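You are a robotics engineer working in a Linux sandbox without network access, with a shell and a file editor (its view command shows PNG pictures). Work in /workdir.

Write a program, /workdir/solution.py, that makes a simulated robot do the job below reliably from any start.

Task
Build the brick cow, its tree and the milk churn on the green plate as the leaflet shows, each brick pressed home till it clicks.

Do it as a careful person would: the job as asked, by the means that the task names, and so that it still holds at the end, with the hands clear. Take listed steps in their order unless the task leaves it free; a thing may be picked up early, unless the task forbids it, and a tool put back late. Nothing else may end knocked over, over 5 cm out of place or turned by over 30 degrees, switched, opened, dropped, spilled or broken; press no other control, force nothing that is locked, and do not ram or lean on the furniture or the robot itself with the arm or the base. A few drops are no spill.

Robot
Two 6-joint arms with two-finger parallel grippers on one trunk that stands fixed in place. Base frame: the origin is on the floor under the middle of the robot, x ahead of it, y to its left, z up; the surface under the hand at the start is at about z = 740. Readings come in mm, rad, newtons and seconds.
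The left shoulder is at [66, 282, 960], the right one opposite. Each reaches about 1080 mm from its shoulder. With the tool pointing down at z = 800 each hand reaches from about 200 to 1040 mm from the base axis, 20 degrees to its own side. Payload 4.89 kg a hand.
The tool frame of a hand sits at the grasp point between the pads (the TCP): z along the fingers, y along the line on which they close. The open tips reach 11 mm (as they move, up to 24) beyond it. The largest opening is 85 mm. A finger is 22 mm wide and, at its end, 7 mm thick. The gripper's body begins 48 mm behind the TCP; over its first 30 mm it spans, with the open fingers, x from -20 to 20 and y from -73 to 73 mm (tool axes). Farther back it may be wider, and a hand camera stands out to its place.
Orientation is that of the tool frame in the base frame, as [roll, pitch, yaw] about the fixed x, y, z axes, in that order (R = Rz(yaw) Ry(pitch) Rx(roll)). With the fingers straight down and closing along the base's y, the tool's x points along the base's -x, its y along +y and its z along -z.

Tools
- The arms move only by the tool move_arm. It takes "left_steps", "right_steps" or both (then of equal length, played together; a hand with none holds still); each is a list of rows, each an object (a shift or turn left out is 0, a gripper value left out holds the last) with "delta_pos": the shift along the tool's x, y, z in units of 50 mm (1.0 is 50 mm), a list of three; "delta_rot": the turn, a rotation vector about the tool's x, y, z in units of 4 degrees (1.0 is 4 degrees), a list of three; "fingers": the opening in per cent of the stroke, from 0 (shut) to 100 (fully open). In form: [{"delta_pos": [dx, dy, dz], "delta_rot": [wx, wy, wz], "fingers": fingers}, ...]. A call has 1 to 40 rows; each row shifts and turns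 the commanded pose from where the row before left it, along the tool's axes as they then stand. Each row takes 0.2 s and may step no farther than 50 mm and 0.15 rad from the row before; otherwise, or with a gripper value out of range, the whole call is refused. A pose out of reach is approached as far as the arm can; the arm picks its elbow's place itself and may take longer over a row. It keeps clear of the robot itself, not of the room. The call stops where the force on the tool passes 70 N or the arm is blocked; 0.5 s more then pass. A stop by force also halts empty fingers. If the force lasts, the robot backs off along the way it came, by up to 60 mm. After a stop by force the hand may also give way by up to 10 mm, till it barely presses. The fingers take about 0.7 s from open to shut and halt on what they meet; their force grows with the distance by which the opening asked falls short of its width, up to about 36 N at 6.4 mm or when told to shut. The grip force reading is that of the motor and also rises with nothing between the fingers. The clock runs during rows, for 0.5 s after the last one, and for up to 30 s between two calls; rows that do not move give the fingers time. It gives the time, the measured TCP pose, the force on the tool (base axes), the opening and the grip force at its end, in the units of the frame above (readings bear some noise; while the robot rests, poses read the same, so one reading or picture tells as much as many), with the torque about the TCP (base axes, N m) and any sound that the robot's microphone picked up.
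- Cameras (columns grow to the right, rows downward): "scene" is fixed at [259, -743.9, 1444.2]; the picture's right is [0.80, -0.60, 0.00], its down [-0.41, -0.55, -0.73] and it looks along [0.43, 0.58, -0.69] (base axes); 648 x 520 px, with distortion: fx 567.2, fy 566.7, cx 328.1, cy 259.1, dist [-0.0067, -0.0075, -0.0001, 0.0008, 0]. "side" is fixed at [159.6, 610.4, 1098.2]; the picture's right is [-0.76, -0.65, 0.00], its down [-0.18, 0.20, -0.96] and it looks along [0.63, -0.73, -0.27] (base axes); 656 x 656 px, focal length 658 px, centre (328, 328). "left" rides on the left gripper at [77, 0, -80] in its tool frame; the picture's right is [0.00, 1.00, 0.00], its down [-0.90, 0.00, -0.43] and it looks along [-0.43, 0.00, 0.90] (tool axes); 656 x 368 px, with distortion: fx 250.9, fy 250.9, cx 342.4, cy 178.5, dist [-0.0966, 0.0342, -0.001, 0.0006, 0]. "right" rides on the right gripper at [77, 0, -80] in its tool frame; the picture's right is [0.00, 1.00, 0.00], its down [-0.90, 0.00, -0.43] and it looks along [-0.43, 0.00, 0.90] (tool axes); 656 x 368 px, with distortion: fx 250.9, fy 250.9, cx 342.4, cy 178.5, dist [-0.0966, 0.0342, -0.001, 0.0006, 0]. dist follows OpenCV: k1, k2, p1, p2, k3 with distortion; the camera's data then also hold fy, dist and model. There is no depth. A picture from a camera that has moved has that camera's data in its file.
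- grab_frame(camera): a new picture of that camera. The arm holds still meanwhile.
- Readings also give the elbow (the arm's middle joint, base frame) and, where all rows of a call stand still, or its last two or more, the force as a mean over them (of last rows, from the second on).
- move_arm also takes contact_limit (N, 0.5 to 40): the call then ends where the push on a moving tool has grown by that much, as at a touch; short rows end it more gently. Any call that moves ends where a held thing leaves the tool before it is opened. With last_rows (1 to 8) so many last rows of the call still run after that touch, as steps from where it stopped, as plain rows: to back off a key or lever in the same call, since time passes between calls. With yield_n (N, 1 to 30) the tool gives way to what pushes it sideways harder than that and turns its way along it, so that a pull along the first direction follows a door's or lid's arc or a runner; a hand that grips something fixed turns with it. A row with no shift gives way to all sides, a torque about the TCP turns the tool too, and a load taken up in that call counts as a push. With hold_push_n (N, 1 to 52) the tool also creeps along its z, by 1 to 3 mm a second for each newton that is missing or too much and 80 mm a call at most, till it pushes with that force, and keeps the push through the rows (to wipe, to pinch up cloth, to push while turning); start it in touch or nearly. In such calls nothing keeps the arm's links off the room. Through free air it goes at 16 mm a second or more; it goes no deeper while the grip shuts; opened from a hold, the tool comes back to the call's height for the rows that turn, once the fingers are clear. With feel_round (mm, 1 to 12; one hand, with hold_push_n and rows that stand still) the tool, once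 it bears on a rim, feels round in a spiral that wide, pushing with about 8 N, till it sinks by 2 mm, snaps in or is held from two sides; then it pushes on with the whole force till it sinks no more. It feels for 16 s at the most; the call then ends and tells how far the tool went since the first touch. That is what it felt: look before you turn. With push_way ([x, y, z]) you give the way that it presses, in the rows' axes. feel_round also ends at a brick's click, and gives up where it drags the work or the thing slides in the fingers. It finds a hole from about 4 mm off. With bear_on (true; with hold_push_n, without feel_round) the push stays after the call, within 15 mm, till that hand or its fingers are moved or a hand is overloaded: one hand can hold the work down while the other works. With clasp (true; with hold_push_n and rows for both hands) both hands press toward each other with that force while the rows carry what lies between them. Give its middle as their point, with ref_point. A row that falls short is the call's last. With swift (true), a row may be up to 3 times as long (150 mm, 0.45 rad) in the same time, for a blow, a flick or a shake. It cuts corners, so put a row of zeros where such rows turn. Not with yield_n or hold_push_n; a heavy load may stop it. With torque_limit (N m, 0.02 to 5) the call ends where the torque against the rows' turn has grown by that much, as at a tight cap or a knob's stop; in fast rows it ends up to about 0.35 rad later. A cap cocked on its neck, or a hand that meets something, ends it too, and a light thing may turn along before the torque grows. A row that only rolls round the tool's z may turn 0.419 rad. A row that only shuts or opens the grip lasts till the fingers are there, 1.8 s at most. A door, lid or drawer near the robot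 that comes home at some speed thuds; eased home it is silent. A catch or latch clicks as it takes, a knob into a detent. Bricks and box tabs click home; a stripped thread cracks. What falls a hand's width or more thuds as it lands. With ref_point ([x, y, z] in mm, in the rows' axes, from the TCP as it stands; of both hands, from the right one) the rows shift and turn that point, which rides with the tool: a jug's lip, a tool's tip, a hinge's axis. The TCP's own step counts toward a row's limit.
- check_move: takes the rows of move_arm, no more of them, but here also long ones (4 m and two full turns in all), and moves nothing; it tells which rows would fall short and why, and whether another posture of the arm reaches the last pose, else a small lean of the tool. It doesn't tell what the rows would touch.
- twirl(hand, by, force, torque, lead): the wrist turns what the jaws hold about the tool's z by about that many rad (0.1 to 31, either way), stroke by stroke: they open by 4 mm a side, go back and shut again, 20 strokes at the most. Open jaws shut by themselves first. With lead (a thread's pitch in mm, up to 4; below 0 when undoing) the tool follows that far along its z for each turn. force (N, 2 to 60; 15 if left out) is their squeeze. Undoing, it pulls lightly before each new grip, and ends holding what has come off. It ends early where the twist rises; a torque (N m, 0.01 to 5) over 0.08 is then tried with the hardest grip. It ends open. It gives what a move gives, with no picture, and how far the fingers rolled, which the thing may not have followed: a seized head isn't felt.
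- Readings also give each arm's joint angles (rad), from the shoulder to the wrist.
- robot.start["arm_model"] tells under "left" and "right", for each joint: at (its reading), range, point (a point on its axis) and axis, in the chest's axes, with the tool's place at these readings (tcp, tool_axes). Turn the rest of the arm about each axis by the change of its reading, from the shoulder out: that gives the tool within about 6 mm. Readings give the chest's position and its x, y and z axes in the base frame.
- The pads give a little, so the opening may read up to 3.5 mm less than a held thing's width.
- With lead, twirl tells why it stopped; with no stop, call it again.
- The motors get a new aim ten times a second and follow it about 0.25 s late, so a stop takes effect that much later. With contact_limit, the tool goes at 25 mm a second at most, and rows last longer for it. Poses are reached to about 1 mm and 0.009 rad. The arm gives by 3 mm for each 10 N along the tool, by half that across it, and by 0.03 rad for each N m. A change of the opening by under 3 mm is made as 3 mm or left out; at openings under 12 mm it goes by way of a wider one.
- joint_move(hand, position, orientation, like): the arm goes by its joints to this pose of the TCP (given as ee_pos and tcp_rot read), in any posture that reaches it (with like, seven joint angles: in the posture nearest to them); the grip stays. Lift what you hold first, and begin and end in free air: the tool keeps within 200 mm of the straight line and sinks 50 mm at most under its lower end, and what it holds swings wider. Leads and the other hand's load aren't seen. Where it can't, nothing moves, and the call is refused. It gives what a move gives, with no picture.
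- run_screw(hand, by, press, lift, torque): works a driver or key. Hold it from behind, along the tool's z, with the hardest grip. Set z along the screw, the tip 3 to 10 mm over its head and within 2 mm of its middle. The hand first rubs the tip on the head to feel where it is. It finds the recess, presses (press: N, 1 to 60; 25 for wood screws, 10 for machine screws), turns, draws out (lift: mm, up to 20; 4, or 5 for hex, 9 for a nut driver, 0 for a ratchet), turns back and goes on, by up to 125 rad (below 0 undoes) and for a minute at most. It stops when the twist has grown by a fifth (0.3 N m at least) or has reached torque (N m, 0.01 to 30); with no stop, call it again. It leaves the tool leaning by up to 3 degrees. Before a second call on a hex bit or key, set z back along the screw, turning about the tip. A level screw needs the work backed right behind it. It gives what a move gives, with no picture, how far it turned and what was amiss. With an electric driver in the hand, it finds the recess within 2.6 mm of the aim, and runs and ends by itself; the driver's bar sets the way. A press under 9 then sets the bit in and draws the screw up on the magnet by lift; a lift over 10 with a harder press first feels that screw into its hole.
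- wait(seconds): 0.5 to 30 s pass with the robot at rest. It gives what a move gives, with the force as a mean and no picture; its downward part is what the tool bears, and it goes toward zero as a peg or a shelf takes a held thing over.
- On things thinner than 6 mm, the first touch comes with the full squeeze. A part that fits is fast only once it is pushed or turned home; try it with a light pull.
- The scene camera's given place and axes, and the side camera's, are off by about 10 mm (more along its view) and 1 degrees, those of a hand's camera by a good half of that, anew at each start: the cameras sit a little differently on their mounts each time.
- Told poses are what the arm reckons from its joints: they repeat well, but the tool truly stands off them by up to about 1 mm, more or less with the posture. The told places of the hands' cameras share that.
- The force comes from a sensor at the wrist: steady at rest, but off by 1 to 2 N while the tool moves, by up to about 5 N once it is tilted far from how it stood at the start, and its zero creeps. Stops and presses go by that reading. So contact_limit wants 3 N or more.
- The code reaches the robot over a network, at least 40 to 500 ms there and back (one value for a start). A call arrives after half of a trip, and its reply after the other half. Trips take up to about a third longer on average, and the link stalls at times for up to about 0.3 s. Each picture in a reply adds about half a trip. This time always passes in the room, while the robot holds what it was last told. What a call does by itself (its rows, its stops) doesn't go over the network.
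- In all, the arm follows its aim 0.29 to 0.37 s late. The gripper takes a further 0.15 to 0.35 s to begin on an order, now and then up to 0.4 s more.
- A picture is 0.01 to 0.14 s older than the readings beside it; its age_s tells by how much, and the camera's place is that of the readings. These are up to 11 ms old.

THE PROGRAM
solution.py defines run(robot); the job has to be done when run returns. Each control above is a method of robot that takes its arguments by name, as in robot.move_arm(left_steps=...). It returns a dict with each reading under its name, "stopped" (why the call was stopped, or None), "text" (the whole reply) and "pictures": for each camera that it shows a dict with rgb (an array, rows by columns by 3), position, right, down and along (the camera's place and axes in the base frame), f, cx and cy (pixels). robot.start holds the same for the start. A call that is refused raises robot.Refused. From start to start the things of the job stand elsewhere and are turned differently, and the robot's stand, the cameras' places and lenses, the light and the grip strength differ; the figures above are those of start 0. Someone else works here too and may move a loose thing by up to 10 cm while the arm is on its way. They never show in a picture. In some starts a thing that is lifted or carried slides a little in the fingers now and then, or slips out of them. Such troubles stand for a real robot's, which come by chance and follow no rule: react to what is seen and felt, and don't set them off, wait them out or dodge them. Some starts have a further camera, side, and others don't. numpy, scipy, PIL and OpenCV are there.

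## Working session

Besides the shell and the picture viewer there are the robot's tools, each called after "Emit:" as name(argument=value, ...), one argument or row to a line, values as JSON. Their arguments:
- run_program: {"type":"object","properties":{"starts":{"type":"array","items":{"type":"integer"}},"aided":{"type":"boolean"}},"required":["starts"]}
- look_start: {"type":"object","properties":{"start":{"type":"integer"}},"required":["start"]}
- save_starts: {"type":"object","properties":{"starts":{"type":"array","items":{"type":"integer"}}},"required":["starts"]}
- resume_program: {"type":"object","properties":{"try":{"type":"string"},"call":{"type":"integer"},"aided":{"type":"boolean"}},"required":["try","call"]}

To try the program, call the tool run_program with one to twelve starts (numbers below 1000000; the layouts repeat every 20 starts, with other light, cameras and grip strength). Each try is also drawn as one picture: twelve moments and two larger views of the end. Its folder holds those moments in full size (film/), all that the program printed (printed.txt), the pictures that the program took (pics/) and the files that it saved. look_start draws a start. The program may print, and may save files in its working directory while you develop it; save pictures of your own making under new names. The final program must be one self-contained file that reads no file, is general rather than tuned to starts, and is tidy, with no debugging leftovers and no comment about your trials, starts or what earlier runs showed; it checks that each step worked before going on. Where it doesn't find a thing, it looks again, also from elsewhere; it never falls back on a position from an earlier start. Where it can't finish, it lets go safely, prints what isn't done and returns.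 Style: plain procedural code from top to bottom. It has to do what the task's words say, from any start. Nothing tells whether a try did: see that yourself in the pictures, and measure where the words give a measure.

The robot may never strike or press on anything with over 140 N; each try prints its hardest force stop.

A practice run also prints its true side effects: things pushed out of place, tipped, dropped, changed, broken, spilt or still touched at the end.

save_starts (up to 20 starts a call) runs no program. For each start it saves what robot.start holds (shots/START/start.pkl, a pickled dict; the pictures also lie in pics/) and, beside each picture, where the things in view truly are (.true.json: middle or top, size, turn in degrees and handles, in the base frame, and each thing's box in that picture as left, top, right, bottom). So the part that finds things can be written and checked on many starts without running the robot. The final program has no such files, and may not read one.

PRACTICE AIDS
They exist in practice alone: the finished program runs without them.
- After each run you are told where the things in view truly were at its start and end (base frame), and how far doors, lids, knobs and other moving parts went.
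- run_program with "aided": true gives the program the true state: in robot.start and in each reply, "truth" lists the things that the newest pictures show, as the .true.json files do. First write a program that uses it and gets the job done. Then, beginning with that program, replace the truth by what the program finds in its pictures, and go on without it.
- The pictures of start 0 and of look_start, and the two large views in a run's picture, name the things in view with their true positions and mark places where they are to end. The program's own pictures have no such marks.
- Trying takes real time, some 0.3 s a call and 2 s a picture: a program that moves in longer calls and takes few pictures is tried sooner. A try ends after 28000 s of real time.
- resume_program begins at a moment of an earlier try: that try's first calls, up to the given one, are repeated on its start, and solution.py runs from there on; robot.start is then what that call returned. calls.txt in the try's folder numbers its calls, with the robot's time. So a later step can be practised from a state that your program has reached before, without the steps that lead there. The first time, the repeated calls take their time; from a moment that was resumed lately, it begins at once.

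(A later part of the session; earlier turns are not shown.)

```bash
cd /workdir && cat src/3_see.py src/4_survey.py
```

```text
# ---------------------------------------------------------------- pictures

# Log colour against the bare table: red over green, blue over green and brightness, each with its spread.
TINTS = {
    'table': ((0.02, -0.02, -0.15), (0.07, 0.085, 0.45)),
    'pale': ((-0.09, 0.29, -0.15), (0.07, 0.08, 0.45)),
    'black': ((-0.02, 0.20, -1.90), (0.10, 0.14, 0.35)),
    'brown': ((0.43, -0.30, -1.30), (0.12, 0.17, 0.35)),
    'red': ((1.45, 0.07, -1.20), (0.30, 0.20, 0.40)),
    'pink': ((0.35, 0.42, -0.10), (0.14, 0.12, 0.35)),
    'yellow': ((0.32, -1.25, -0.80), (0.13, 0.35, 0.40)),
    'lime': ((-0.33, -1.25, -0.70), (0.10, 0.35, 0.40)),
    'green': ((-1.30, -0.58, -1.20), (0.28, 0.20, 0.45)),
}


def tint_of(rgb):
    logs = np.log(cv2.GaussianBlur(rgb, (0, 0), 1.0) + 12)
    return np.dstack([logs[..., 0] - logs[..., 1], logs[..., 2] - logs[..., 1], logs.mean(-1)])


def look(hand):
    """Takes a picture and keeps with it the pose of the tool and the colour class of each pixel."""
    picture = state['robot'].grab_frame(camera=hand)['pictures'][hand]
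    axes = np.array([picture['right'], picture['down'], picture['along']]).T
    rgb = picture['rgb'].astype(np.float32)
    tint = tint_of(rgb)
    wood = tint[(abs(tint[..., 0] - 0.17) < 0.17) & (abs(tint[..., 1] + 0.42) < 0.25) & (tint[..., 2] > 4)]
    if len(wood) > 3000:
        state['wood'][hand] = np.median(wood[wood[:, 2] >= np.median(wood[:, 2])], axis=0)
    tint -= state['wood'][hand]
    misfit = [(((tint - np.float32(mean)) / np.float32(spread)) ** 2).sum(-1) + 2 * np.log(np.prod(spread))
              for mean, spread in TINTS.values()]
    view = {'hand': hand, 'opening': reading(hand, 'gripper_width'),
            'tool': frame(reading(hand, 'ee_pos'), Rotation.from_matrix(axes @ CAMERA_MOUNT[:3, :3].T)),
            'image': cv2.GaussianBlur(16 * np.sqrt(rgb + 4), (0, 0), 0.6), 'colour': np.uint8(np.argmin(misfit, axis=0)),
            'focal': np.array([picture['f'], picture.get('fy', picture['f'])]),
            'centre': np.array([picture['cx'], picture['cy']]), 'dist': np.array(picture.get('dist', np.zeros(5)))}
    return masked(view)


def camera_of(view):
    return view['tool'] @ state['mount'][view['hand']]


def pixels(view, points):
    """Where points of the camera's own frame fall in the picture."""
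    depth = np.maximum(points[..., 2], 1e-3)
    x, y = np.clip(points[..., 0] / depth, -2, 2), np.clip(points[..., 1] / depth, -2, 2)
    k1, k2, p1, p2, k3 = view['dist']
    r = x * x + y * y
    radial = 1 + r * (k1 + r * (k2 + r * k3))
    bent = [x * radial + 2 * p1 * x * y + p2 * (r + 2 * x * x), y * radial + p1 * (r + 2 * y * y) + 2 * p2 * x * y]
    return np.stack(bent, -1) * view['focal'] + view['centre']


def sample(image, uv):
    uv = uv.astype(np.float32)
    return cv2.remap(image, uv[..., 0], uv[..., 1], cv2.INTER_LINEAR)


def masked(view, parts=()):
    """The view, with all that the gripper and these parts cover marked as unseen."""
    mask = np.ones(view['colour'].shape, np.uint8)
    boxes = [carry(view['tool'], box_corners(*box)) for box in gripper_boxes(view['opening'])[:7]]
    for corners in boxes + [part_corners(*part) for part in parts]:
        points = carry(inv(camera_of(view)), (corners[:, None] + corners[None]).reshape(-1, 3) / 2)
        if points[:, 2].min() > 0:
            cv2.fillConvexPoly(mask, cv2.convexHull(pixels(view, points).round().astype(np.int32)), 0)
    return {**view, 'seen': cv2.erode(mask, np.ones((5, 5), np.uint8), borderValue=0).astype(np.float32)}


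def painted(view, colour):
    return (view['colour'] == list(TINTS).index(colour)).astype(np.float32)


def from_above(views, xs, ys, z, layers):
    """Resamples each view on a level grid; gives the mean of layers(view, uv), the nearest views counting most."""
    grid = np.stack(np.meshgrid(xs, ys, [z], indexing='ij'), -1)[:, :, 0]
    total, weights = 0.0, np.zeros(grid.shape[:2], np.float32)
    for view in views:
        camera = camera_of(view)
        steep = (camera[2, 3] - z) / np.linalg.norm(grid - camera[:3, 3], axis=-1)
        if steep.max() > 0.6:
            uv = pixels(view, carry(inv(camera), grid))
            weight = (sample(view['seen'], uv) > 0.99) * np.maximum(steep - 0.55, 0) ** 2
            if weight.any():
                total = total + layers(view, uv) * weight[..., None]
                weights += weight
    return (total / np.maximum(weights, 1e-9)[..., None]).astype(np.float32), weights


# ---------------------------------------------------------------- finding parts

def stud_layer(view, uv):
    """How much each spot looks like a bright ring round a dark hole, from -1 to 1."""
    grey = sample(view['image'], uv).mean(-1)
    radius = np.hypot(*np.mgrid[-4:5, -4:5])
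    disc = (radius < 4.3) / np.float32((radius < 4.3).sum())
    ring = np.tanh(radius - HOLE_RADIUS)
    ring -= (ring * disc).sum()
    ring /= np.sqrt((ring ** 2 * disc).sum())
    variance = cv2.filter2D(grey ** 2, -1, disc) - cv2.filter2D(grey, -1, disc) ** 2
    return (cv2.filter2D(grey, -1, ring * disc) / np.sqrt(np.maximum(variance, 0) + 6))[..., None]


def top_layers(view, uv, colour):
    """The edges' direction as cosine and sine of its double, and 1 or -1 for having the colour or not."""
    image = sample(view['image'], uv)
    gx, gy = np.gradient(image, axis=(0, 1))
    strength = (gx * gx + gy * gy).sum(-1) + 60
    return np.dstack([(gx * gx - gy * gy).sum(-1) / strength, 2 * (gx * gy).sum(-1) / strength,
                      2 * sample(painted(view, colour), uv) - 1])


def scan(views, kind, places, z, yaws=None):
    """Tries an upright part at each place and yaw. Gives the best one's merit, its share of full evidence and its pose."""
    colour, _, _, _, height = KINDS[kind]
    reach = np.linalg.norm(half_size(kind))
    if yaws is None:
        yaws = np.arange(0, symmetry(kind), 2.5 / reach)
    low = np.floor(places.min(0) - reach - 12)
    xs, ys = (np.arange(a, b + reach + 12) for a, b in zip(low, places.max(0)))
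    holes = from_above(views, xs, ys, z + height + STUD_HEIGHT, lambda view, uv: stud_layer(view, uv) - 0.25)[0]
    tops = from_above(views, xs, ys, z + height, lambda view, uv: top_layers(view, uv, colour))[0]
    if tops.shape[-1] < 3:
        return 0.0, 0.0, flat(*places[0], z)
    holes, (cosine, sine, dye) = holes.ravel(), tops.reshape(-1, 3).T.copy()
    studs, (rim, normals) = studs_of(kind), top_outline(kind)
    face = (studs_of(kind, True)[:, None] + 6 * circle(4)).reshape(-1, 2)
    face = face[outside(kind, face) < -1]
    index = np.round(places - low).astype(int) @ [len(ys), 1]
    best = (-np.inf, None)
    for yaw in yaws:
        turn = flat(0, 0, 0, yaw)[:2, :2].T
        at_studs, at_rim, at_face = (index[:, None] + np.round(points @ turn).astype(int) @ [len(ys), 1]
                                     for points in (studs, rim, face))
        double = 2 * (np.arctan2(normals[:, 1], normals[:, 0]) + yaw)
        score = 2 * holes[at_studs].sum(1) + 0.12 * dye[at_face].sum(1)
        score += 0.08 * (cosine[at_rim] @ np.cos(double) + sine[at_rim] @ np.sin(double) - 0.35 * len(rim))
        if score.max() > best[0]:
            best = (score.max(), flat(*places[score.argmax()], z, yaw))
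    share = max(best[0], 0) / (1.5 * len(studs) + 0.12 * len(face) + 0.052 * len(rim))
    return best[0] * share, share, best[1]


def square_round(xy, span):
    steps = np.arange(-span, span + 1)
    return np.round(xy[:2]) + np.stack(np.meshgrid(steps, steps), -1).reshape(-1, 2)


def edge_model(kind, pose=np.eye(4)):
    """A part's stud holes and top outline as rows of point, outward normal and 1 for a hole."""
    studs, height = studs_of(kind), KINDS[kind][4]
    ring = circle(8 if kind == PLATE else 16)
    rows = [(*(stud + HOLE_RADIUS * n), height + STUD_HEIGHT, *n, 0, 1) for stud in studs for n in ring]
    rows = np.array(rows + [(*point, height, *n, 0, 0) for point, n in zip(*top_outline(kind))])
    return np.c_[carry(pose, rows[:, :3]), rows[:, 3:6] @ pose[:3, :3].T, rows[:, 6]]


def in_sight(model, eye, parts):
    """Which points of an edge model no body or stud of the parts hides from the eye."""
    free = np.ones(len(model), bool)
    for kind, pose in parts:
        points, height = carry(inv(pose), model[:, :3]), KINDS[kind][4]
        rays = carry(inv(pose), eye) - points
        rays /= np.maximum(rays[:, 2:], 1e-3)
        for level in np.linspace(0, height, 6):
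            rise = level - points[:, 2:]
            free &= (rise[:, 0] < 0.5) | (outside(kind, points + rise * rays) > 2)
        for level in height + STUD_HEIGHT * np.array([0.01, 0.5, 1]):
            rise = level - points[:, 2:]
            gaps = np.linalg.norm((points + rise * rays)[:, None, :2] - studs_of(kind), axis=-1).min(1)
            free &= (rise[:, 0] < 0.01) | (gaps > STUD_RADIUS + 1)
    return free


def find_edges(view, model, pose, reach):
    """Seeks each model point's edge along its normal. Gives the spots, the normals in the picture and the strengths."""
    points, normals, hole = model[:, :3], model[:, 3:6], model[:, 6:] > 0
    uv = pixels(view, carry(pose, points))
    along = pixels(view, carry(pose, points + 0.1 * np.cross([0, 0, 1], normals))) - uv
    across = np.c_[-along[:, 1], along[:, 0]] / np.maximum(np.linalg.norm(along, axis=1, keepdims=True), 1e-9)
    steps = np.arange(-reach - 1, reach + 1.01, 0.5)
    profile = sample(view['image'], uv[:, None] + steps[:, None] * across[:, None])
    slope, steps = profile[:, 2:] - profile[:, :-2], steps[2:-2]
    slope = np.where(hole, slope.sum(-1) / np.sqrt(3), np.linalg.norm(slope, axis=-1))
    before, here, after = slope[:, :-2], slope[:, 1:-1], slope[:, 2:]
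    peaks = ((here >= before) & (here > after)) * here
    best = (np.arange(len(uv)), np.argmax(peaks * np.exp(-0.5 * (steps / reach) ** 2), axis=1))
    offset = steps[best[1]] + 0.25 * (before - after)[best] / np.minimum((before - 2 * here + after)[best], -1e-6)
    seen = sample(view['seen'], uv[None])[0] > 0.99
    return uv + offset[:, None] * across, across, np.where(peaks[best] > 2, peaks[best], 0) * seen, seen


def fit(view, parts, pivot, slack, reaches=(3, 2, 1.5, 1.5), within=np.inf):
    """Moves the parts as one till their edges lie on the picture's, by about the slack of each of the pivot's six axes.

    Gives that move about the pivot, and the share of the visible points that found their edge.
    Two further unknowns take up how much the blur widens holes and outlines."""
    parts = [(kind, inv(pivot) @ pose) for kind, pose in parts]
    start = inv(camera_of(view)) @ pivot
    model = np.vstack([edge_model(*part) for part in parts])
    model = model[np.linalg.norm(model[:, :3], axis=1) < within]
    model = model[in_sight(model, inv(start)[:3, 3], parts)]
    unknowns, widening = np.zeros(8), np.array([model[:, 6], 1 - model[:, 6]])
    if len(model) < 8:
        return unknowns[:6], 0.0
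    hold = np.diag(0.5 / np.maximum([*slack, 0.3, 0.3], 1e-7) ** 2)
    for reach in reaches:
        spots, across, strength, seen = find_edges(view, model, start @ nudge(unknowns), reach)
        for _ in range(3):
            miss, *moved = [((pixels(view, carry(start @ nudge(unknowns + step), model[:, :3])) - spots) * across).sum(1)
                            for step in 1e-4 * np.eye(7, 8, -1)]
            slopes = np.vstack([(np.array(moved) - miss) / 1e-4, widening])
            miss += unknowns[6:] @ widening
            weighted = slopes * np.minimum(strength / 12, 1) / (1 + (4 * miss / reach) ** 2)
            unknowns -= np.linalg.solve(weighted @ slopes.T + hold, weighted @ miss + hold @ unknowns)
    return unknowns[:6], ((strength > 0) & (abs(miss) < 0.8)).sum() / max(seen.sum(), 20)


def colour_layers(view, uv):
    return np.dstack([sample(painted(view, colour), uv) for colour in TINTS])


def colour_map(views):
    """The colour that most views give to each cell of the table's grid; -1 where none sees it."""
    shares, weights = from_above(views, GRID_X, GRID_Y, state['table'] + 12, colour_layers)
    return np.where(weights > 0, shares.argmax(-1), -1)


def patches(mask, least):
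    """The cells of each connected patch of the grid that covers at least so many square mm, the largest first."""
    count, labels, stats, _ = cv2.connectedComponentsWithStats(np.uint8(mask))
    found = [np.nonzero(labels == k) for k in range(1, count) if 4 * stats[k, 4] >= least]
    return sorted((np.c_[GRID_X[i], GRID_Y[j]] for i, j in found), key=len, reverse=True)


def cell_of(xy):
    return np.searchsorted(GRID_X[:-1], xy[..., 0]), np.searchsorted(GRID_Y[:-1], xy[..., 1])


def plate_in(colours):
    """The rough pose of a green patch of the plate's size, or None."""
    for cells in patches(colours == list(TINTS).index('green'), 12000):
        middle, sides, angle = cv2.minAreaRect(np.float32(cells))
        if abs(np.sort(sides)[::-1] - 2 * half_size(PLATE)).max() < 25:
            return flat(*middle, state['table'], np.radians(angle + 90 * (sides[1] > sides[0])))
    return None


def rim_agrees(view, plate):
    """Whether the plate's green ends where this pose says; the studs alone look the same one stud farther on."""
    points, normals = top_outline(PLATE)
    wrong = 0
    for colour, by in (('table', -9), ('green', 9)):
        uv = pixels(view, carry(inv(camera_of(view)) @ plate, np.c_[points + by * normals, np.full(len(points), 5)]))[None]
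        wrong += ((sample(painted(view, colour), uv) > 0.5) & (sample(view['seen'], uv) > 0.99)).sum()
    trace('rim', wrong)  # DEV
    return wrong < 15


def leaflet_foot(colours):
    """For each y of the grid, the x at which the leaflet or the wall begins."""
    solid = np.uint8((colours > 0) & (colours != list(TINTS).index('brown')))
    cv2.fillConvexPoly(solid, cv2.convexHull(np.int32(cell_of(part_corners(PLATE, state['plate']))[::-1]).T.copy()), 0)
    solid = cv2.morphologyEx(solid, cv2.MORPH_CLOSE, np.ones((3, 3)))
    cv2.drawContours(solid, cv2.findContours(solid, cv2.RETR_EXTERNAL, cv2.CHAIN_APPROX_SIMPLE)[0], -1, 1, -1)
    foot = np.full(len(GRID_Y), 2 * GRID_X[-1])
    for cells in patches(cv2.morphologyEx(solid, cv2.MORPH_OPEN, np.ones((25, 25)), borderValue=0), 10000):
        if np.ptp(cells[:, 1]) > 280 and cells[:, 0].mean() > state['plate'][0, 3]:
            np.minimum.at(foot, cell_of(cells)[1], cells[:, 0])
    return cv2.erode(foot[None], np.ones((1, 21)))[0]


def middles(kind, cells):
    """The spots, 1 mm apart, that lie deep enough in a patch to be the middle of such a part."""
    low = cells.min(0) - 6
    mask = np.zeros(np.int32(cells.max(0) - low + 7), np.uint8)
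    mask[tuple(np.int32(cells - low).T)] = 1
    mask = cv2.morphologyEx(cv2.dilate(mask, np.ones((3, 3))), cv2.MORPH_CLOSE, np.ones((7, 7)))
    return low + np.argwhere(cv2.distanceTransform(mask, cv2.DIST_L2, 3) > 0.6 * half_size(kind).min())


def readings_of(views, colour, cells):
    """Splits a patch into parts. For each, gives the merit and pose of every kind that it could be."""
    found = []
    while len(cells) > 30:
        tries = {kind: scan(views, kind, places, state['table']) for kind in KINDS if KINDS[kind][0] == colour
                 for places in [middles(kind, cells)] if len(places)}
        tries = {kind: (merit, pose) for kind, (merit, share, pose) in tries.items() if share > 0.3}
        if not tries:
            break
        best = max(tries, key=lambda kind: tries[kind][0])
        merit, to_part = tries[best][0], inv(tries[best][1])
        found.append({kind: one for kind, one in tries.items()
                      if one[0] > 0.7 * merit and outside(best, (to_part @ one[1])[:2, 3]) < 0})
        cells = cells[outside(best, carry(to_part, np.c_[cells, np.full(len(cells), state['table'])])) > 6]
    return found


def has_room(kind, pose):
    """Whether a part could stand like this without reaching into the plate or another part."""
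    points = carry(pose, np.c_[top_outline(kind)[0], top_outline(kind)[0][:, 0] * 0])
    return all(outside(other, carry(inv(place), points)).min() > -3 for other, place in obstacles() if place[2, 3] < state['table'] + 3)


def take_stock(views):
    """Renews the list of parts that stand upright on the table in the area that the views show well."""
    views = [masked(view, built_parts()) for view in views]
    colours = colour_map(views)
    shown = cv2.erode(cv2.morphologyEx(np.uint8(colours >= 0), cv2.MORPH_CLOSE, np.ones((61, 61))), np.ones((35, 35))) > 0
    state['loose'] = [part for part in state['loose'] if not shown[cell_of(part['pose'][:2, 3])]]
    found = []
    for index, colour in list(enumerate(TINTS))[1:-1]:
        mask = np.uint8((colours == index) & (GRID_X[:, None] < state['foot']))
        for cells in patches(cv2.morphologyEx(mask, cv2.MORPH_OPEN, np.ones((4, 4))), 120):
            if len(cells) < 2500 and shown[cell_of(cells.mean(0))]:
                found += readings_of(views, colour, cells)
    wanted = missing()
    merits = np.array([[one.get(kind, (0,))[0] for kind in wanted] for one in found]).reshape(len(found), len(wanted))
    for row, column in zip(*linear_sum_assignment(merits, maximize=True)):
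        if merits[row, column] > 0 and has_room(wanted[column], found[row][wanted[column]][1]):
            state['loose'].append({'kind': wanted[column], 'pose': found[row][wanted[column]][1]})
    trace('stock', len(found), len(state['loose']), 'of', 20 - len(state['built']), missing())  # DEV

# ---------------------------------------------------------------- looking round

def survey_height():
    return max([state['table'] + 190] + [pose[2, 3] + 80 for _, pose in built_parts()])


def survey(shift=0):
    """Pictures of the whole table in front of the robot, each hand taking its own side."""
    views = []
    columns = [('right', -100), ('right', -350), ('right', -600), ('left', 150), ('left', 400)]
    for number, (hand, y) in enumerate(columns):
        rows = [(470, 0), (590, 0), (710, 0), (830, 0), (830, 0.4)]
        for x, tilt in rows[::-1] if number % 2 else rows:
            if travel(hand, drawn_in(hand, stance(x - abs(shift), y + 2 * shift, survey_height(), 0, tilt))):
                views.append(look(hand))
    return views


def hand_for(xy):
    """The hand that looks at a spot: the one at work, if it gets there easily."""
    hand = state['busy']
    if hand is None or SIDE[hand] * xy[1] < -150 or arm_span(hand, stance(*xy, 800))[0] > 840:
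        return 'left' if xy[1] > 0 else 'right'
    return hand


def views_round(xy):
    """Pictures of the table round a spot."""
    hand, views = hand_for(xy), []
    for dx, dy in ((-70, -80), (40, -80), (150, -80), (150, 80), (40, 80), (-70, 80)):
        pose = drawn_in(hand, stance(np.clip(xy[0] + dx, 430, 880), xy[1] + dy, survey_height(), 0, 0.3 * (xy[0] + dx > 880)))
        if clearance(pose, hand_skin(85), []) > 10 and travel(hand, pose, 85):
            views.append(look(hand))
    return views


def views_of(hand, point, sides):
    """Pictures of a point from these sides, each given as the tool's turn from the arm's line, its tilt and the distance."""
    azimuth, views = arm_span(hand, stance(*point[:2], 850))[1], []
    for yaw, tilt, distance in sides:
        pose = stance(0, 0, 0, azimuth + yaw, tilt)
        pose[:3, 3] = point - carry(pose @ CAMERA_MOUNT, np.array([0, -0.2, 1]) * distance)
        poses = (drawn_in(hand, raised(pose, up)) for up in range(0, 200, 10))
        pose = next((pose for pose in poses if clearance(pose, hand_skin(85), obstacles()) > 25 and wrist_clear(hand, pose)), None)
        if pose is not None and travel(hand, pose):
            views.append(look(hand))
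    return views


def find_plate():
    """Finds the plate again after it has been moved. Gives the views that show it, or None."""
    for shift in (None, 0):
        views = views_round(state['plate'][:2, 3]) if shift is None else survey(shift)
        rough = plate_in(colour_map(views))
        if rough is not None:
            yaw = heading(state['plate']) + wrap(2 * (heading(rough) - heading(state['plate']))) / 2
            state['plate'] = scan(views, PLATE, square_round(rough[:2, 3], 8), state['table'], yaw + np.radians(np.arange(-4, 4.1)))[2]
            trace('!plate found', deg6(state['plate']))  # DEV
            return views
    return None


def calibrate(hand):
    """Finds how the hand's camera sits from pictures of the plate's studs. Gives the plate's pose, or None."""
    plate = state['plate']
    views = views_of(hand, plate[:3, 3], [(0, 0, 207), (1.1, 0, 177), (1.1, 0.4, 197), (0, 0.4, 177),
                                          (0, -0.3, 197), (-1.1, 0, 177), (-1.1, 0.4, 197)])
    if len(views) < 5:
        return None
    places, yaws = square_round(plate[:2, 3], 18), heading(plate) + np.radians([-3, -1.5, 0, 1.5, 3])
    sightings = [max((scan([view], PLATE, places, plate[2, 3] + dz, yaws) for dz in range(-15, 16, 5)),
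                     key=lambda found: found[0])[2] for view in views]
    for _ in range(2):
        seen = [inv(camera_of(view)) @ pose @ nudge(fit(view, [(PLATE, pose)], pose, (10, 10, 10, 0.1, 0.1, 0.1), (4, 3, 2, 2, 1.5, 1.5))[0])
                for view, pose in zip(views, sightings)]

        def misses(both):
            return np.concatenate([six_of(inv(plate @ nudge(both[6:])) @ view['tool'] @ CAMERA_MOUNT @ nudge(both) @ pose)
                                   * (1, 1, 0.5, 60, 60, 150) for view, pose in zip(views, seen)])

        best = least_squares(misses, np.zeros(12), loss='soft_l1', f_scale=0.3, x_scale=(1, 1, 1, 0.01, 0.01, 0.01) * 2)
        state['mount'][hand], plate = CAMERA_MOUNT @ nudge(best.x), plate @ nudge(best.x[6:])
        views, sightings = [masked(view) for view in views], [plate] * len(views)
    trace('calibrated', hand, deg6(nudge(best.x)), 'plate', deg6(plate), 'worst', abs(best.fun).reshape(-1, 6).max(1))  # DEV
    if (abs(best.fun).reshape(-1, 6).max(1) > 0.9).sum() < 2:
        return plate
    state['mount'][hand] = CAMERA_MOUNT
    return None


def get_ready():
    """Surveys the table, calibrates both cameras and lists the loose parts. Gives the survey's views, or None."""
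    state['busy'] = 'left'
    for shift in (0, 50, -50):
        state['plate'] = None
        views = survey(shift)
        colours = colour_map(views)
        state['plate'] = plate_in(colours)
        if state['plate'] is None:
            continue
        state['foot'] = leaflet_foot(colours)
        plates = [calibrate(hand) for hand in ('left', 'right')]
        if all(plate is not None for plate in plates):
            state['plate'], state['table'] = plates[1], np.mean([plate[2, 3] for plate in plates])
            state['foot'] = leaflet_foot(colour_map([masked(view) for view in views]))
            take_stock(views)
            corners = np.vstack([part_corners(*thing) for thing in obstacles()])
            state['safe area'] = cv2.convexHull(np.float32(corners[:, :2]))
            return views
    return None
```

```bash
cd /workdir && cat src/5_plan.py src/8_main.py
```

```text
# ---------------------------------------------------------------- planning

def seat_of(step):
    """A leaflet step's pose in the plate's frame."""
    _, u, v, level, quarters = step
    return flat((u - 6) * PITCH, (v - 4) * PITCH, THIN + level * BRICK, quarters * np.pi / 2)


def studs_under(kind, seat, built):
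    """The studs that a part sits on, in its own frame."""
    below = [(PLATE, np.eye(4))] + built
    studs = np.vstack([carry(inv(seat) @ pose, np.c_[studs_of(other), np.full(len(studs_of(other)), KINDS[other][4])])
                       for other, pose in below])
    return studs[(abs(studs[:, 2]) < 1) & (outside(kind, studs) < 0)]


def grasps(kind):
    """The ways to hold a part: a cost, the tool's pose in the part's frame, the frame of the pinch and the width."""
    shape, height, half = KINDS[kind][1], KINDS[kind][4], half_size(kind)
    count = {'box': 4, 'slope': 2, 'round': 24 if half[0] > 10 else 12}[shape]
    ways = []
    for yaw in np.arange(count) * 2 * np.pi / count:
        length, width = 2 * (half if abs(np.cos(yaw)) > 0.5 else half[::-1])
        offsets = [offset for offset in (0, 8, -8, 24, -24) if offset == 0 or abs(offset) < length / 2 - 14]
        for tilt in np.radians([0, 15, -15, 30, -30]) if width < 70 else []:
            for offset in offsets:
                pinch = flat(0, 0, 0, yaw) @ flat(offset, 0, height / 2)
                lowest = (6.5 if height == BRICK else 1.2) - height / 2
                tip = fingertip(width)
                pose = pinch @ stance((6 - tip) * np.sin(tilt), 0, lowest + tip * np.cos(tilt) + 11 * abs(np.sin(tilt)), 0, tilt)
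                cost = (tilt / 0.26) ** 2 * (1.5 if height == BRICK else 6) + 1.5 * (width > length)
                ways.append({'cost': cost, 'pose': pose, 'pinch': pinch, 'width': width})
    return ways


def strain(hand, pose):
    """What a working pose costs the arm; infinite if it, or the pose just above it, is out of reach."""
    if not (reachable(hand, pose) and reachable(hand, raised(pose, 35))):
        return np.inf
    span, azimuth = arm_span(hand, pose)
    return 0.1 * wrap(heading(pose) - azimuth) ** 2 + max(span - 760, 0) / 60


def crowding(pose, width, things):
    """What the lack of room costs a grasp; infinite if the fingers don't fit."""
    room = min(clearance(pose, hand_skin(width + more), things) for more in (0, 7))
    return np.inf if room < 2 else 0.3 * max(7 - room, 0)


def cheapest(options):
    """The best of (cost, plan, poses with the things round them), looking at the room only where it matters."""
    best = None
    for cost, plan, stops in sorted((one for one in options if one[0] < np.inf), key=lambda one: one[0]):
        if best is not None and cost >= best['cost']:
            break
        for pose, things in stops:
            cost += crowding(pose, plan['grasp']['width'], things) if cost < np.inf else 0
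        if cost < (np.inf if best is None else best['cost']):
            best = {**plan, 'cost': cost}
    return best


def ways_to_seat(kind, seat, plate, built):
    """Each hand, grasp and turn of the part that can reach the seat, with its cost and the tool's pose there."""
    middle = studs_under(kind, seat, built).mean(0)
    turn = np.pi / 6 if half_size(kind)[0] < 10 else symmetry(kind)
    ways = []
    for grasp in grasps(kind):
        for spin in (flat(0, 0, 0, yaw) for yaw in np.arange(0, 6.28, turn)):
            off_middle = np.hypot(*((spin @ grasp['pinch'])[:2, 3] - middle[:2]))
            pose = plate @ seat @ spin @ grasp['pose']
            for hand in SIDE if off_middle < 10 else []:
                cost = grasp['cost'] + 0.4 * off_middle + strain(hand, pose)
                if cost < np.inf:
                    ways.append((cost, {'hand': hand, 'grasp': grasp, 'seat': seat @ spin}, pose))
    return ways


def direct_plan(parts, ways):
    """The best way for one hand to take one of the parts straight to its seat, or None."""
    options = []
    for part in parts:
        things = obstacles(part)
        for cost, plan, pose in ways:
            pick = part['pose'] @ plan['grasp']['pose']
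            cost += strain(plan['hand'], pick) + 0.3 * (plan['hand'] != state['busy'])
            options.append((cost, {**plan, 'part': part}, [(pick, things), (pose, things)]))
    return cheapest(options)


def free_spots(part, near):
    """Spots on the table with room for the part and the fingers, the nearest to the given place first."""
    radius = np.linalg.norm(half_size(part['kind']))
    spots = np.stack(np.meshgrid(GRID_X[::10], GRID_Y[::10], [state['table']]), -1).reshape(-1, 3)
    spots = spots[[cv2.pointPolygonTest(state['safe area'], spot[:2].tolist(), True) > radius for spot in spots]]
    room = state['foot'][cell_of(spots)[1]] - spots[:, 0] - 40
    for kind, pose in obstacles(part):
        room = np.minimum(room, outside(kind, carry(inv(pose), spots)) - (25 if kind == PLATE else 0))
    order = np.argsort(np.linalg.norm(spots[:, :2] - near, axis=1) + 12 * np.maximum(radius + 35 - room, 0))
    return spots[order][room[order] > radius + 5]


def moving_plan(part, pose):
    """The best way for one hand to move a loose part to a pose on the table, or None."""
    things, options = obstacles(part), []
    for grasp in grasps(part['kind']):
        stops = [(where @ grasp['pose'], things) for where in (part['pose'], pose)]
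        for hand in SIDE:
            cost = 0.5 * grasp['cost'] + 0.1 * np.hypot(*grasp['pinch'][:2, 3]) + sum(strain(hand, stop) for stop, _ in stops)
            options.append((cost, {'hand': hand, 'grasp': grasp, 'part': part, 'spot': pose}, stops))
    return cheapest(options)


def relay_plan(parts, ways):
    """The best way to put one of the parts where a hand can take it to its seat well, or None."""
    best = None
    for part in parts:
        start = part['pose']
        for spot in free_spots(part, (0.75 * state['plate'][0, 3] + 100, 0))[:36:3]:
            for yaw in heading(start) + np.array([0, 0.7, -0.7, 1.6, -1.6]):
                first = moving_plan(part, flat(*spot, yaw))
                if first is not None and (best is None or first['cost'] + ways[0][0] < best['cost'] - 0.3):
                    part['pose'] = first['spot']
                    second = direct_plan([part], ways)
                    part['pose'] = start
                    if second is not None and (best is None or first['cost'] + second['cost'] < best['cost']):
                        best = {**first, 'cost': first['cost'] + second['cost']}
            if best is not None and best['cost'] < ways[0][0] + 2:
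                return best
    return best


def clearing_plan(part):
    """The best way to take a close neighbour of the part out of the fingers' way, or None."""
    others = [other for other in state['loose'] if other is not part]
    gaps = [outside(part['kind'], carry(inv(part['pose']), part_corners(other['kind'], other['pose']))).min() for other in others]
    for gap, other in sorted(zip(gaps, others), key=lambda pair: pair[0]):
        for spot in free_spots(other, other['pose'][:2, 3])[:12] if gap < 30 else []:
            plan = moving_plan(other, flat(*spot, heading(other['pose'])))
            if plan is not None:
                return plan
    return None


def plan_step(kind, seat):
    parts = [part for part in state['loose'] if part['kind'] == kind]
    parts = [part for part in parts if part['pose'][2, 3] > state['table'] + 3] or parts
    things = [(PLATE, state['plate'])] + built_parts()
    ways = ways_to_seat(kind, seat, state['plate'], state['built'])
    ways = sorted(((cost, plan, pose) for cost, plan, pose in ways if clearance(pose, hand_skin(plan['grasp']['width']), things) > 2),
                  key=lambda way: way[0])
    if not (ways and parts):
        return None
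    direct = direct_plan(parts, ways)
    if direct is not None and direct['cost'] < ways[0][0] + 4:
        return direct
    relay = relay_plan(parts, ways)
    if direct is None:
        return relay or clearing_plan(parts[0])
    return relay if relay is not None and relay['cost'] + 2.5 < direct['cost'] else direct


def pressing_plan(top):
    """The best hand and pose for resting the shut fingertips on the studs at this pose, or None."""
    things, options = obstacles(), []
    for tilt in (0, 0.2, -0.2, 0.4, -0.4):
        for yaw in heading(top) + np.arange(4) * np.pi / 2:
            pose = stance(*top[:3, 3], yaw, tilt) @ flat(0, 0, -fingertip(0))
            pose = raised(pose, 11 * abs(np.sin(tilt)))
            for hand in SIDE:
                cost = strain(hand, pose) + 40 * tilt ** 2 + 0.5 * (hand != state['busy'])
                cost += 0.1 * abs(wrap(yaw - heading(state['aim'][hand])))
                options.append((cost, {'hand': hand, 'pose': pose, 'grasp': {'width': 0}}, [(raised(pose, 3), things)]))
    return cheapest(options)


def building_cost(plate):
    """How awkward the seats are for the arms with the plate counted this way round."""
    built, total = [], 0
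    for step in LEAFLET:
        things = [(kind, plate @ seat) for kind, seat in built]
        best = cheapest((cost, plan, [(pose, things)]) for cost, plan, pose in ways_to_seat(step[0], seat_of(step), plate, built))
        total += 1000 if best is None else best['cost']
        built.append((step[0], seat_of(step)))
    return total



# ---------------------------------------------------------------- the job

def add_part(step):
    """Does one step of the leaflet. True once its part is home."""
    kind, seat = step[0], seat_of(step)
    state['misses'] = 0
    for _ in range(14):
        plan = plan_step(kind, seat)
        if plan is None:
            trace('!no plan', kind)  # DEV
            views = survey()
            take_stock(views)
            account_for_all(views)
            plan = plan_step(kind, seat)
        if plan is None:
            return False
        origin = plan['part']['pose']
        trace('PLAN', len(state['built']), kind, plan['hand'], 'relay %s' % plan['spot'][:2, 3] if 'spot' in plan else 'direct', plan['cost'], 'at', origin[:2, 3], 'grasp', deg6(plan['grasp']['pinch'])[[0, 1, 5]], 'tilt', np.degrees(np.arcsin((inv(plan['grasp']['pinch']) @ plan['grasp']['pose'])[0, 2])))  # DEV
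        if not pick(plan):
            search(origin[:2, 3], plan['part'])
            continue
        if 'seat' in plan and seat_part(plan['seat'], OFFSETS[state['misses'] % len(OFFSETS)]):
            state['built'].append((kind, seat))
            firm_up()
            return True
        if 'seat' in plan and holding(): trace('!put back', kind)  # DEV
        if state['held'] is not None and not put_away(plan.get('spot', origin if origin[2, 3] < state['table'] + 3 else None)):
            trace('!dropped', kind)  # DEV
            search(tool(plan['hand'])[:2, 3])
        if state.pop('plate lost', False):
            views = find_plate()
            if views is None:
                return False
            take_stock(views)
            account_for_all(views)
    return False


def build():
    views = get_ready()
    if views is not None:
        state['plate'] = min(state['plate'], state['plate'] @ flat(0, 0, 0, np.pi), key=building_cost)
        account_for_all(views)
        for step in LEAFLET:
            if not add_part(step):
                return


def run(robot):
    state.clear()
    state.update({'robot': robot, 'reply': robot.start, 'busy': None, 'held': None, 'skins': {},
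                  'heard': {'click': 0, 'pop': 0}, 'mended': 0,
                  'mount': {hand: CAMERA_MOUNT for hand in SIDE}, 'wood': {hand: np.float32([0.17, -0.4, 5.1]) for hand in SIDE},
                  'table': TABLE_GUESS, 'foot': np.full(len(GRID_Y), 2 * GRID_X[-1]), 'safe area': None,
                  'plate': None, 'built': [], 'loose': []})
    state['aim'] = {hand: tool(hand) for hand in SIDE}
    home = tool('right')
    try:
        build()
    except robot.Refused as refusal:
        print('The robot refused a move:', refusal)
        state['aim'] = {hand: tool(hand) for hand in SIDE}
        if state['held'] is not None:
            put_away(None)
    travel('right', home)
    undone = [step[0] for step in LEAFLET[len(state['built']):]]
    if state['heard']['pop'] > state['mended']:
        undone.append('a joint that came loose')
    print('Not done: ' + ', '.join(undone) if undone else 'The cow, the tree and the churn are built.')
```

```bash
cd /workdir && cat src/6_act.py
```

```text
# ---------------------------------------------------------------- handling a part

def viewpoint(hand, pose, aheads, ups, skin):
    """A pose above and ahead of a working pose from which the camera sees that place well, or None."""
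    things = obstacles()
    for up in ups:
        for ahead in aheads:
            there = raised(pose @ flat(-ahead, 0, 0), up)
            above = raised(pose, there[2, 3] - pose[2, 3])
            if reachable(hand, there) and all(clearance(one, skin, things) > 8 for one in [above] + between(hand, above, there, 15)):
                return there
    return None


def sight_part(plan, opening):
    """Looks at the part from close by and corrects its pose. False if it isn't where it was."""
    hand, part, kind = plan['hand'], plan['part'], plan['part']['kind']
    length = half_size(kind).max()
    pose = part['pose'] @ plan['grasp']['pose']
    there = viewpoint(hand, pose, [a for a in (55, 40, 25, 10, -5) if a < 88 - length], (45, 65, 90, 120, 160), hand_skin(opening))
    if not travel(hand, drawn_in(hand, raised(pose, 160)) if there is None else there, opening):
        return False
    view = masked(look(hand), [(other, pose) for other, pose in built_parts() if pose[2, 3] + KINDS[other][4] > part['pose'][2, 3]])
    yaws = heading(part['pose']) + np.linspace(-1, 1, 9) * (5 / length if length > 10 else 0)
    _, share, pose = scan([view], kind, square_round(part['pose'][:2, 3], 22), part['pose'][2, 3], yaws)
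    six, agreed = fit(view, [(kind, pose)], pose, (3, 3, 0.6, 0, 0, 0.1 * (length > 10)))
    trace('sight', kind, 'scan', share, 'fit', agreed, 'moved', deg6(inv(part['pose']) @ pose @ nudge(six))[[0, 1, 2, 5]])  # DEV
    if share < 0.35 or agreed < 0.4 or np.hypot(*(pose - part['pose'])[:2, 3]) > 9:
        return False
    part['pose'] = pose @ nudge(six)
    return True


def grip_seen(view, held, slack):
    """How the held part seems to have moved about the pinch, and how well it agrees with the picture."""
    pose = view['tool'] @ held['grip']
    return fit(view, [(held['kind'], pose)], pose @ held['pinch'], slack, (4, 3, 2, 1.5, 1.5))


def shift_grip(held, six):
    held['grip'] = held['grip'] @ held['pinch'] @ nudge(six) @ inv(held['pinch'])


def pick(plan):
    """Takes the part. False, with the hand open and above the table, if that fails."""
    hand, part, grasp = plan['hand'], plan['part'], plan['grasp']
    kind, width, things = part['kind'], grasp['width'], obstacles(part)
    opening = width + next((more for more in (14, 10) if clearance(part['pose'] @ grasp['pose'], hand_skin(width + more), things) > 4), 7)
    if not sight_part(plan, opening):
        return False
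    pose = part['pose'] @ grasp['pose']
    above = drawn_in(hand, raised(pose, max(state['aim'][hand][2, 3] - pose[2, 3], 28)))
    if not (move(hand, above, raised(pose, 26)) and move(hand, pose, step=5, contact_limit=5)):
        move(hand, above)
        return False
    held = {'hand': hand, 'kind': kind, 'width': width, 'pinch': grasp['pinch'], 'from': part['pose']}
    set_fingers(hand, 0)
    state['held'] = held
    if holding():
        view = look(hand)
        held['grip'] = inv(view['tool']) @ part['pose']
        off = six_of(inv(part['pose'] @ grasp['pinch']) @ view['tool'] @ inv(grasp['pose']) @ grasp['pinch'])
        round_one = KINDS[kind][1] == 'round'
        shift_grip(held, off * (0, 1, 0, 0, 0, not round_one))
        held['slack'] = (3, 0.4, 0, 0, 0, 0.005 if not round_one else 0.1 * (width > 20))
        six, agreed = grip_seen(view, held, held['slack'])
        trace('gripped', reading(hand, 'gripper_width'), reading(hand, 'gripper_force'), 'off', deg6(nudge(off)), 'seen', deg6(nudge(six))[[0, 1, 5]], agreed, 'free', deg6(nudge(grip_seen(view, held, (3, .4, 3, 0, .1, .005))[0]))[[0, 2, 4]])  # DEV
        if agreed > 0.3 and abs(six[0]) < 2.5:
            shift_grip(held, six * (0, 1, 0, 0, 0, 1))
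            held['bias'], held['agreed'] = six[0], agreed
            state['loose'] = [other for other in state['loose'] if other is not part]
            move(hand, drawn_in(hand, raised(pose, 32)), step=16)
            return True
    state['held'] = None
    set_fingers(hand, opening)
    move(hand, above)
    return False


def check_grip(view):
    """Whether the part still sits in the fingers as it was taken."""
    held = state['held']
    six, agreed = grip_seen(view, held, held['slack'])
    trace('held', 'dx', six[0] - held['bias'], deg6(nudge(six))[[1, 5]], agreed, 'free', deg6(nudge(grip_seen(view, held, (3, .4, 3, 0, .1, .005))[0]))[[0, 2, 4]])  # DEV
    shift, share = {'yellow': (1.7, 0.3), 'black': (1.2, 0.6)}.get(KINDS[held['kind']][0], (0.6, 0.6))
    if min(abs(six[0] - held['bias']), abs(six[0])) > shift or agreed < share * held['agreed']:
        return False
    shift_grip(held, six * (0, 0.5, 0, 0, 0, 0.5))
    return True


def let_go():
    """Opens the fingers a little and lifts them off the part."""
    held, state['held'] = state['held'], None
    set_fingers(held['hand'], held['width'] + 7)
    move(held['hand'], drawn_in(held['hand'], raised(state['aim'][held['hand']], 32)), step=16)


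def set_down(spot):
    """Stands the held part on the table. Where something lies on that spot, it keeps hold."""
    held = state['held']
    hand, pose = held['hand'], spot @ inv(held['grip'])
    if not (travel(hand, drawn_in(hand, raised(pose, 45))) and holding()):
        return
    move(hand, raised(pose, -2), step=4, contact_limit=4, pressing=True)
    trace('set down', deg6(inv(pose) @ tool(hand)), np.array(reading(hand, 'wrist_force')))  # DEV
    state['aim'][hand] = tool(hand)
    if tool(hand)[2, 3] > pose[2, 3] + 10:
        move(hand, drawn_in(hand, raised(pose, 45)))
    elif holding():
        let_go()
        if spot[2, 2] > 0.999:
            state['loose'].append({'kind': held['kind'], 'pose': spot})


def spare_spot():
    """Another free spot on the table for the held part, near the hand and within its reach."""
    held = state['held']
    pose = tool(held['hand']) @ held['grip']
    pose[2, 3] -= carry(pose, hull_points(held['kind']))[:, 2].min()
    spots = [flat(*spot[:2] - pose[:2, 3], spot[2]) @ pose for spot in free_spots(held, pose[:2, 3])
             if np.hypot(*spot[:2] - pose[:2, 3]) > 50]
    return next((spot for spot in spots if strain(held['hand'], spot @ inv(held['grip'])) < np.inf), held['from'])


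def put_away(spot):
    """Frees the hand: puts its part on this spot of the table or, failing that, on another. False if the part has slipped out."""
    for attempt in range(3):
        if holding():
            set_down(spare_spot() if attempt or spot is None else spot)
    if state['held'] is None:
        return True
    let_go()
    return False


def sight_seat(view, seat):
    """Measures the plate anew and gives the seat's pose from the studs round it; None if the plate isn't there."""
    held = state['held']
    view = masked(view, [(held['kind'], view['tool'] @ held['grip'])])
    plate, bare = state['plate'], masked(view, built_parts())
    bare['seen'] *= view['seen']
    yaws = heading(plate) + np.radians([-1.5, 0, 1.5])
    near, far = (scan([bare], PLATE, square_round(plate[:2, 3], span), plate[2, 3], yaws) for span in (4, 20))
    rough = far[2] if far[0] > 1.15 * near[0] else near[2]
    plate = flat(*(rough - plate)[:2, 3], 0) @ plate @ flat(0, 0, 0, heading(rough) - heading(plate))
    parts = [(PLATE, plate)] + [(kind, plate @ pose) for kind, pose in state['built']]
    six, agreed = fit(view, parts, plate, (3, 3, 1, 0.003, 0.003, 0.03))
    trace('plate', deg6(inv(state['plate']) @ plate @ nudge(six)), 'scan', near[1], far[1], 'fit', agreed)  # DEV
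    state['plate lost'] = agreed < 0.5 or not rim_agrees(bare, plate @ nudge(six))
    if state['plate lost']:
        return None
    state['plate'] = plate @ nudge(six)
    pose, parts = state['plate'] @ seat, [(PLATE, state['plate'])] + built_parts()
    six, agreed = fit(view, parts, pose, (0.4, 0.4, 0, 0, 0, 0.003), (2, 1.5, 1.5), within=np.linalg.norm(half_size(held['kind'])) + 14)
    trace('seat', deg6(nudge(six))[[0, 1, 5]], agreed)  # DEV
    return pose @ nudge(six)


def away_from_neighbours(kind, seat):
    """The direction, in the seat's frame, that leads away from a brick which the part will touch at its side."""
    for other, pose in state['built']:
        there = (inv(seat) @ pose)[:3, 3]
        if abs(there[2]) < 1 and outside(other, carry(inv(pose) @ seat, np.c_[top_outline(kind)[0], 0 * top_outline(kind)[0][:, 0]])).min() < 1:
            return -there[:2] / np.linalg.norm(there[:2])
    return np.zeros(2)


def line_up(pose, away, studs):
    """Brings the held part to rest just over its studs and lightly against its neighbour. Gives that pose, or None.

    Each approach is a step big enough for the arm to make, and is repeated till it ends close enough."""
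    held = state['held']
    hand, to_tool = held['hand'], inv(held['grip'])
    aside = pose @ flat(*3.5 * away, 10.5, 0.022) @ to_tool
    if not move(hand, raised(aside, max(state['aim'][hand][2, 3] - aside[2, 3], 3))):
        return None
    pose = pose @ flat(*-0.2 * away, 0)
    for _ in range(8):
        if not (move(hand, aside) and move(hand, raised(pose, HOVER) @ to_tool) and holding()):
            return None
        off = (carry(inv(pose) @ tool(hand) @ held['grip'], studs) - studs)[:, :2]
        shove = min(off.mean(0) @ away, 0) * away
        pose = pose @ flat(*shove, 0)
        trace('hover', deg6(inv(pose) @ tool(hand) @ held['grip']), np.linalg.norm(off - shove, axis=1).max(), np.linalg.norm(shove))  # DEV
        if np.linalg.norm(off - shove, axis=1).max() < 0.4:
            break
    return pose


def press(hand, force, lean=(0, 0)):
    """From the hover, pushes down in small steps till a sound or the force, then eases off.

    Gives whether it clicked, and the height over the seat at which it bore the full force (else infinity)."""
    idle, start, heard = reading(hand, 'wrist_force')[2], state['aim'][hand], dict(state['heard'])
    zero = np.array(reading(hand, 'wrist_force'))  # DEV
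    for depth in np.arange(HOVER - 1, 36, 2):
        moved = move(hand, flat(*np.multiply(lean, min(depth - 5, 8)), -depth) @ start, pressing=True, step=4)
        push, sunk = reading(hand, 'wrist_force')[2] - idle, start[2, 3] - tool(hand)[2, 3]
        trace(' press', depth, 'h', HOVER - sunk, 'F', push, 'side', (np.array(reading(hand, 'wrist_force')) - zero) @ state['plate'][:3, :2], 'xy', (tool(hand) - start)[:3, 3] @ state['plate'][:3, :2])  # DEV
        if state['heard'] != heard or not moved or push > force or sunk > HOVER + 2.5:
            break
    if state['heard']['click'] == heard['click']:
        move(hand, raised(start, -min(sunk, HOVER)), pressing=True)
    if state['heard']['click'] > heard['click']:
        move(hand, raised(start, -max(sunk - 0.3, HOVER - 1)), pressing=True)
    return state['heard']['click'] > heard['click'], HOVER - sunk if push > force else np.inf


def push_down(top, force, lean=(0, 0)):
    """Presses on the studs at this pose with the shut fingertips. Gives what press gives."""
    plan = pressing_plan(top)
    if plan is None or not travel(plan['hand'], raised(plan['pose'], HOVER + 6), 0):
        return False, np.inf
    hand = plan['hand']
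    move(hand, raised(plan['pose'], HOVER))
    result = press(hand, force, lean)
    move(hand, drawn_in(hand, raised(plan['pose'], HOVER + 15)))
    return result


def firm_up():
    """Presses on top of each stack, the newest first, till all joints that were heard to pop have clicked again."""
    for _, foot in [part for part in built_parts() if part[1][2, 3] < state['plate'][2, 3] + BRICK][::-1] * 2:
        if state['heard']['pop'] > state['mended']:
            level = max(pose[2, 3] + KINDS[kind][4] for kind, pose in built_parts() if outside(kind, (inv(pose) @ foot)[:2, 3]) < 0)
            clicks = state['heard']['click']
            push_down(raised(foot, level + STUD_HEIGHT - foot[2, 3]), 30)
            state['mended'] = min(state['mended'] + state['heard']['click'] - clicks, state['heard']['pop'])
            trace('!firm up', state['heard'], state['mended'])  # DEV


def seat_part(seat, offset):
    """Carries the held part to its seat and presses it home, aiming off by the offset. True once it is home.

    A part that may have entered is never lifted, as the plate would come with it.
    The nose juts out beyond the legs, so its press leans towards them."""
    held = state['held']
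    hand, kind = held['hand'], held['kind']
    studs, pose = studs_under(kind, seat, state['built']), state['plate'] @ seat @ inv(held['grip'])
    there = viewpoint(hand, pose, (40, 25, 10, -5), (30, 45, 70, 100, 130), hand_skin(held['width'], held))
    if not (travel(hand, drawn_in(hand, raised(pose, 130)) if there is None else there) and holding()):
        return False
    view, away = look(hand), away_from_neighbours(kind, seat)
    pose = sight_seat(view, seat) if check_grip(view) else None
    if pose is not None:
        pose = line_up(pose @ flat(*held['pinch'][:2, :2] @ offset, 0), away, studs)
    if pose is None:
        return False
    lean = -0.2 * pose[:2, :2] @ away * (KINDS[kind][1] == 'slope')
    clicked, _ = press(hand, 6 + 2.8 * len(studs), lean)
    if clicked or len(studs) > 1:
        let_go()
        firm_up()
    if clicked:
        return True
    trace('!no click', kind)  # DEV
    state['misses'] += 1
    if len(studs) > 1:
        clicked, height = push_down(pose @ flat(*studs.mean(0)[:2], KINDS[kind][4] + STUD_HEIGHT), 12 + 3.2 * len(studs), lean)
        if clicked or height < 0.5:
            return True
        trace('!no click from above', kind)  # DEV
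        state['loose'].append({'kind': kind, 'pose': raised(pose, STUD_HEIGHT)})
    return False
```

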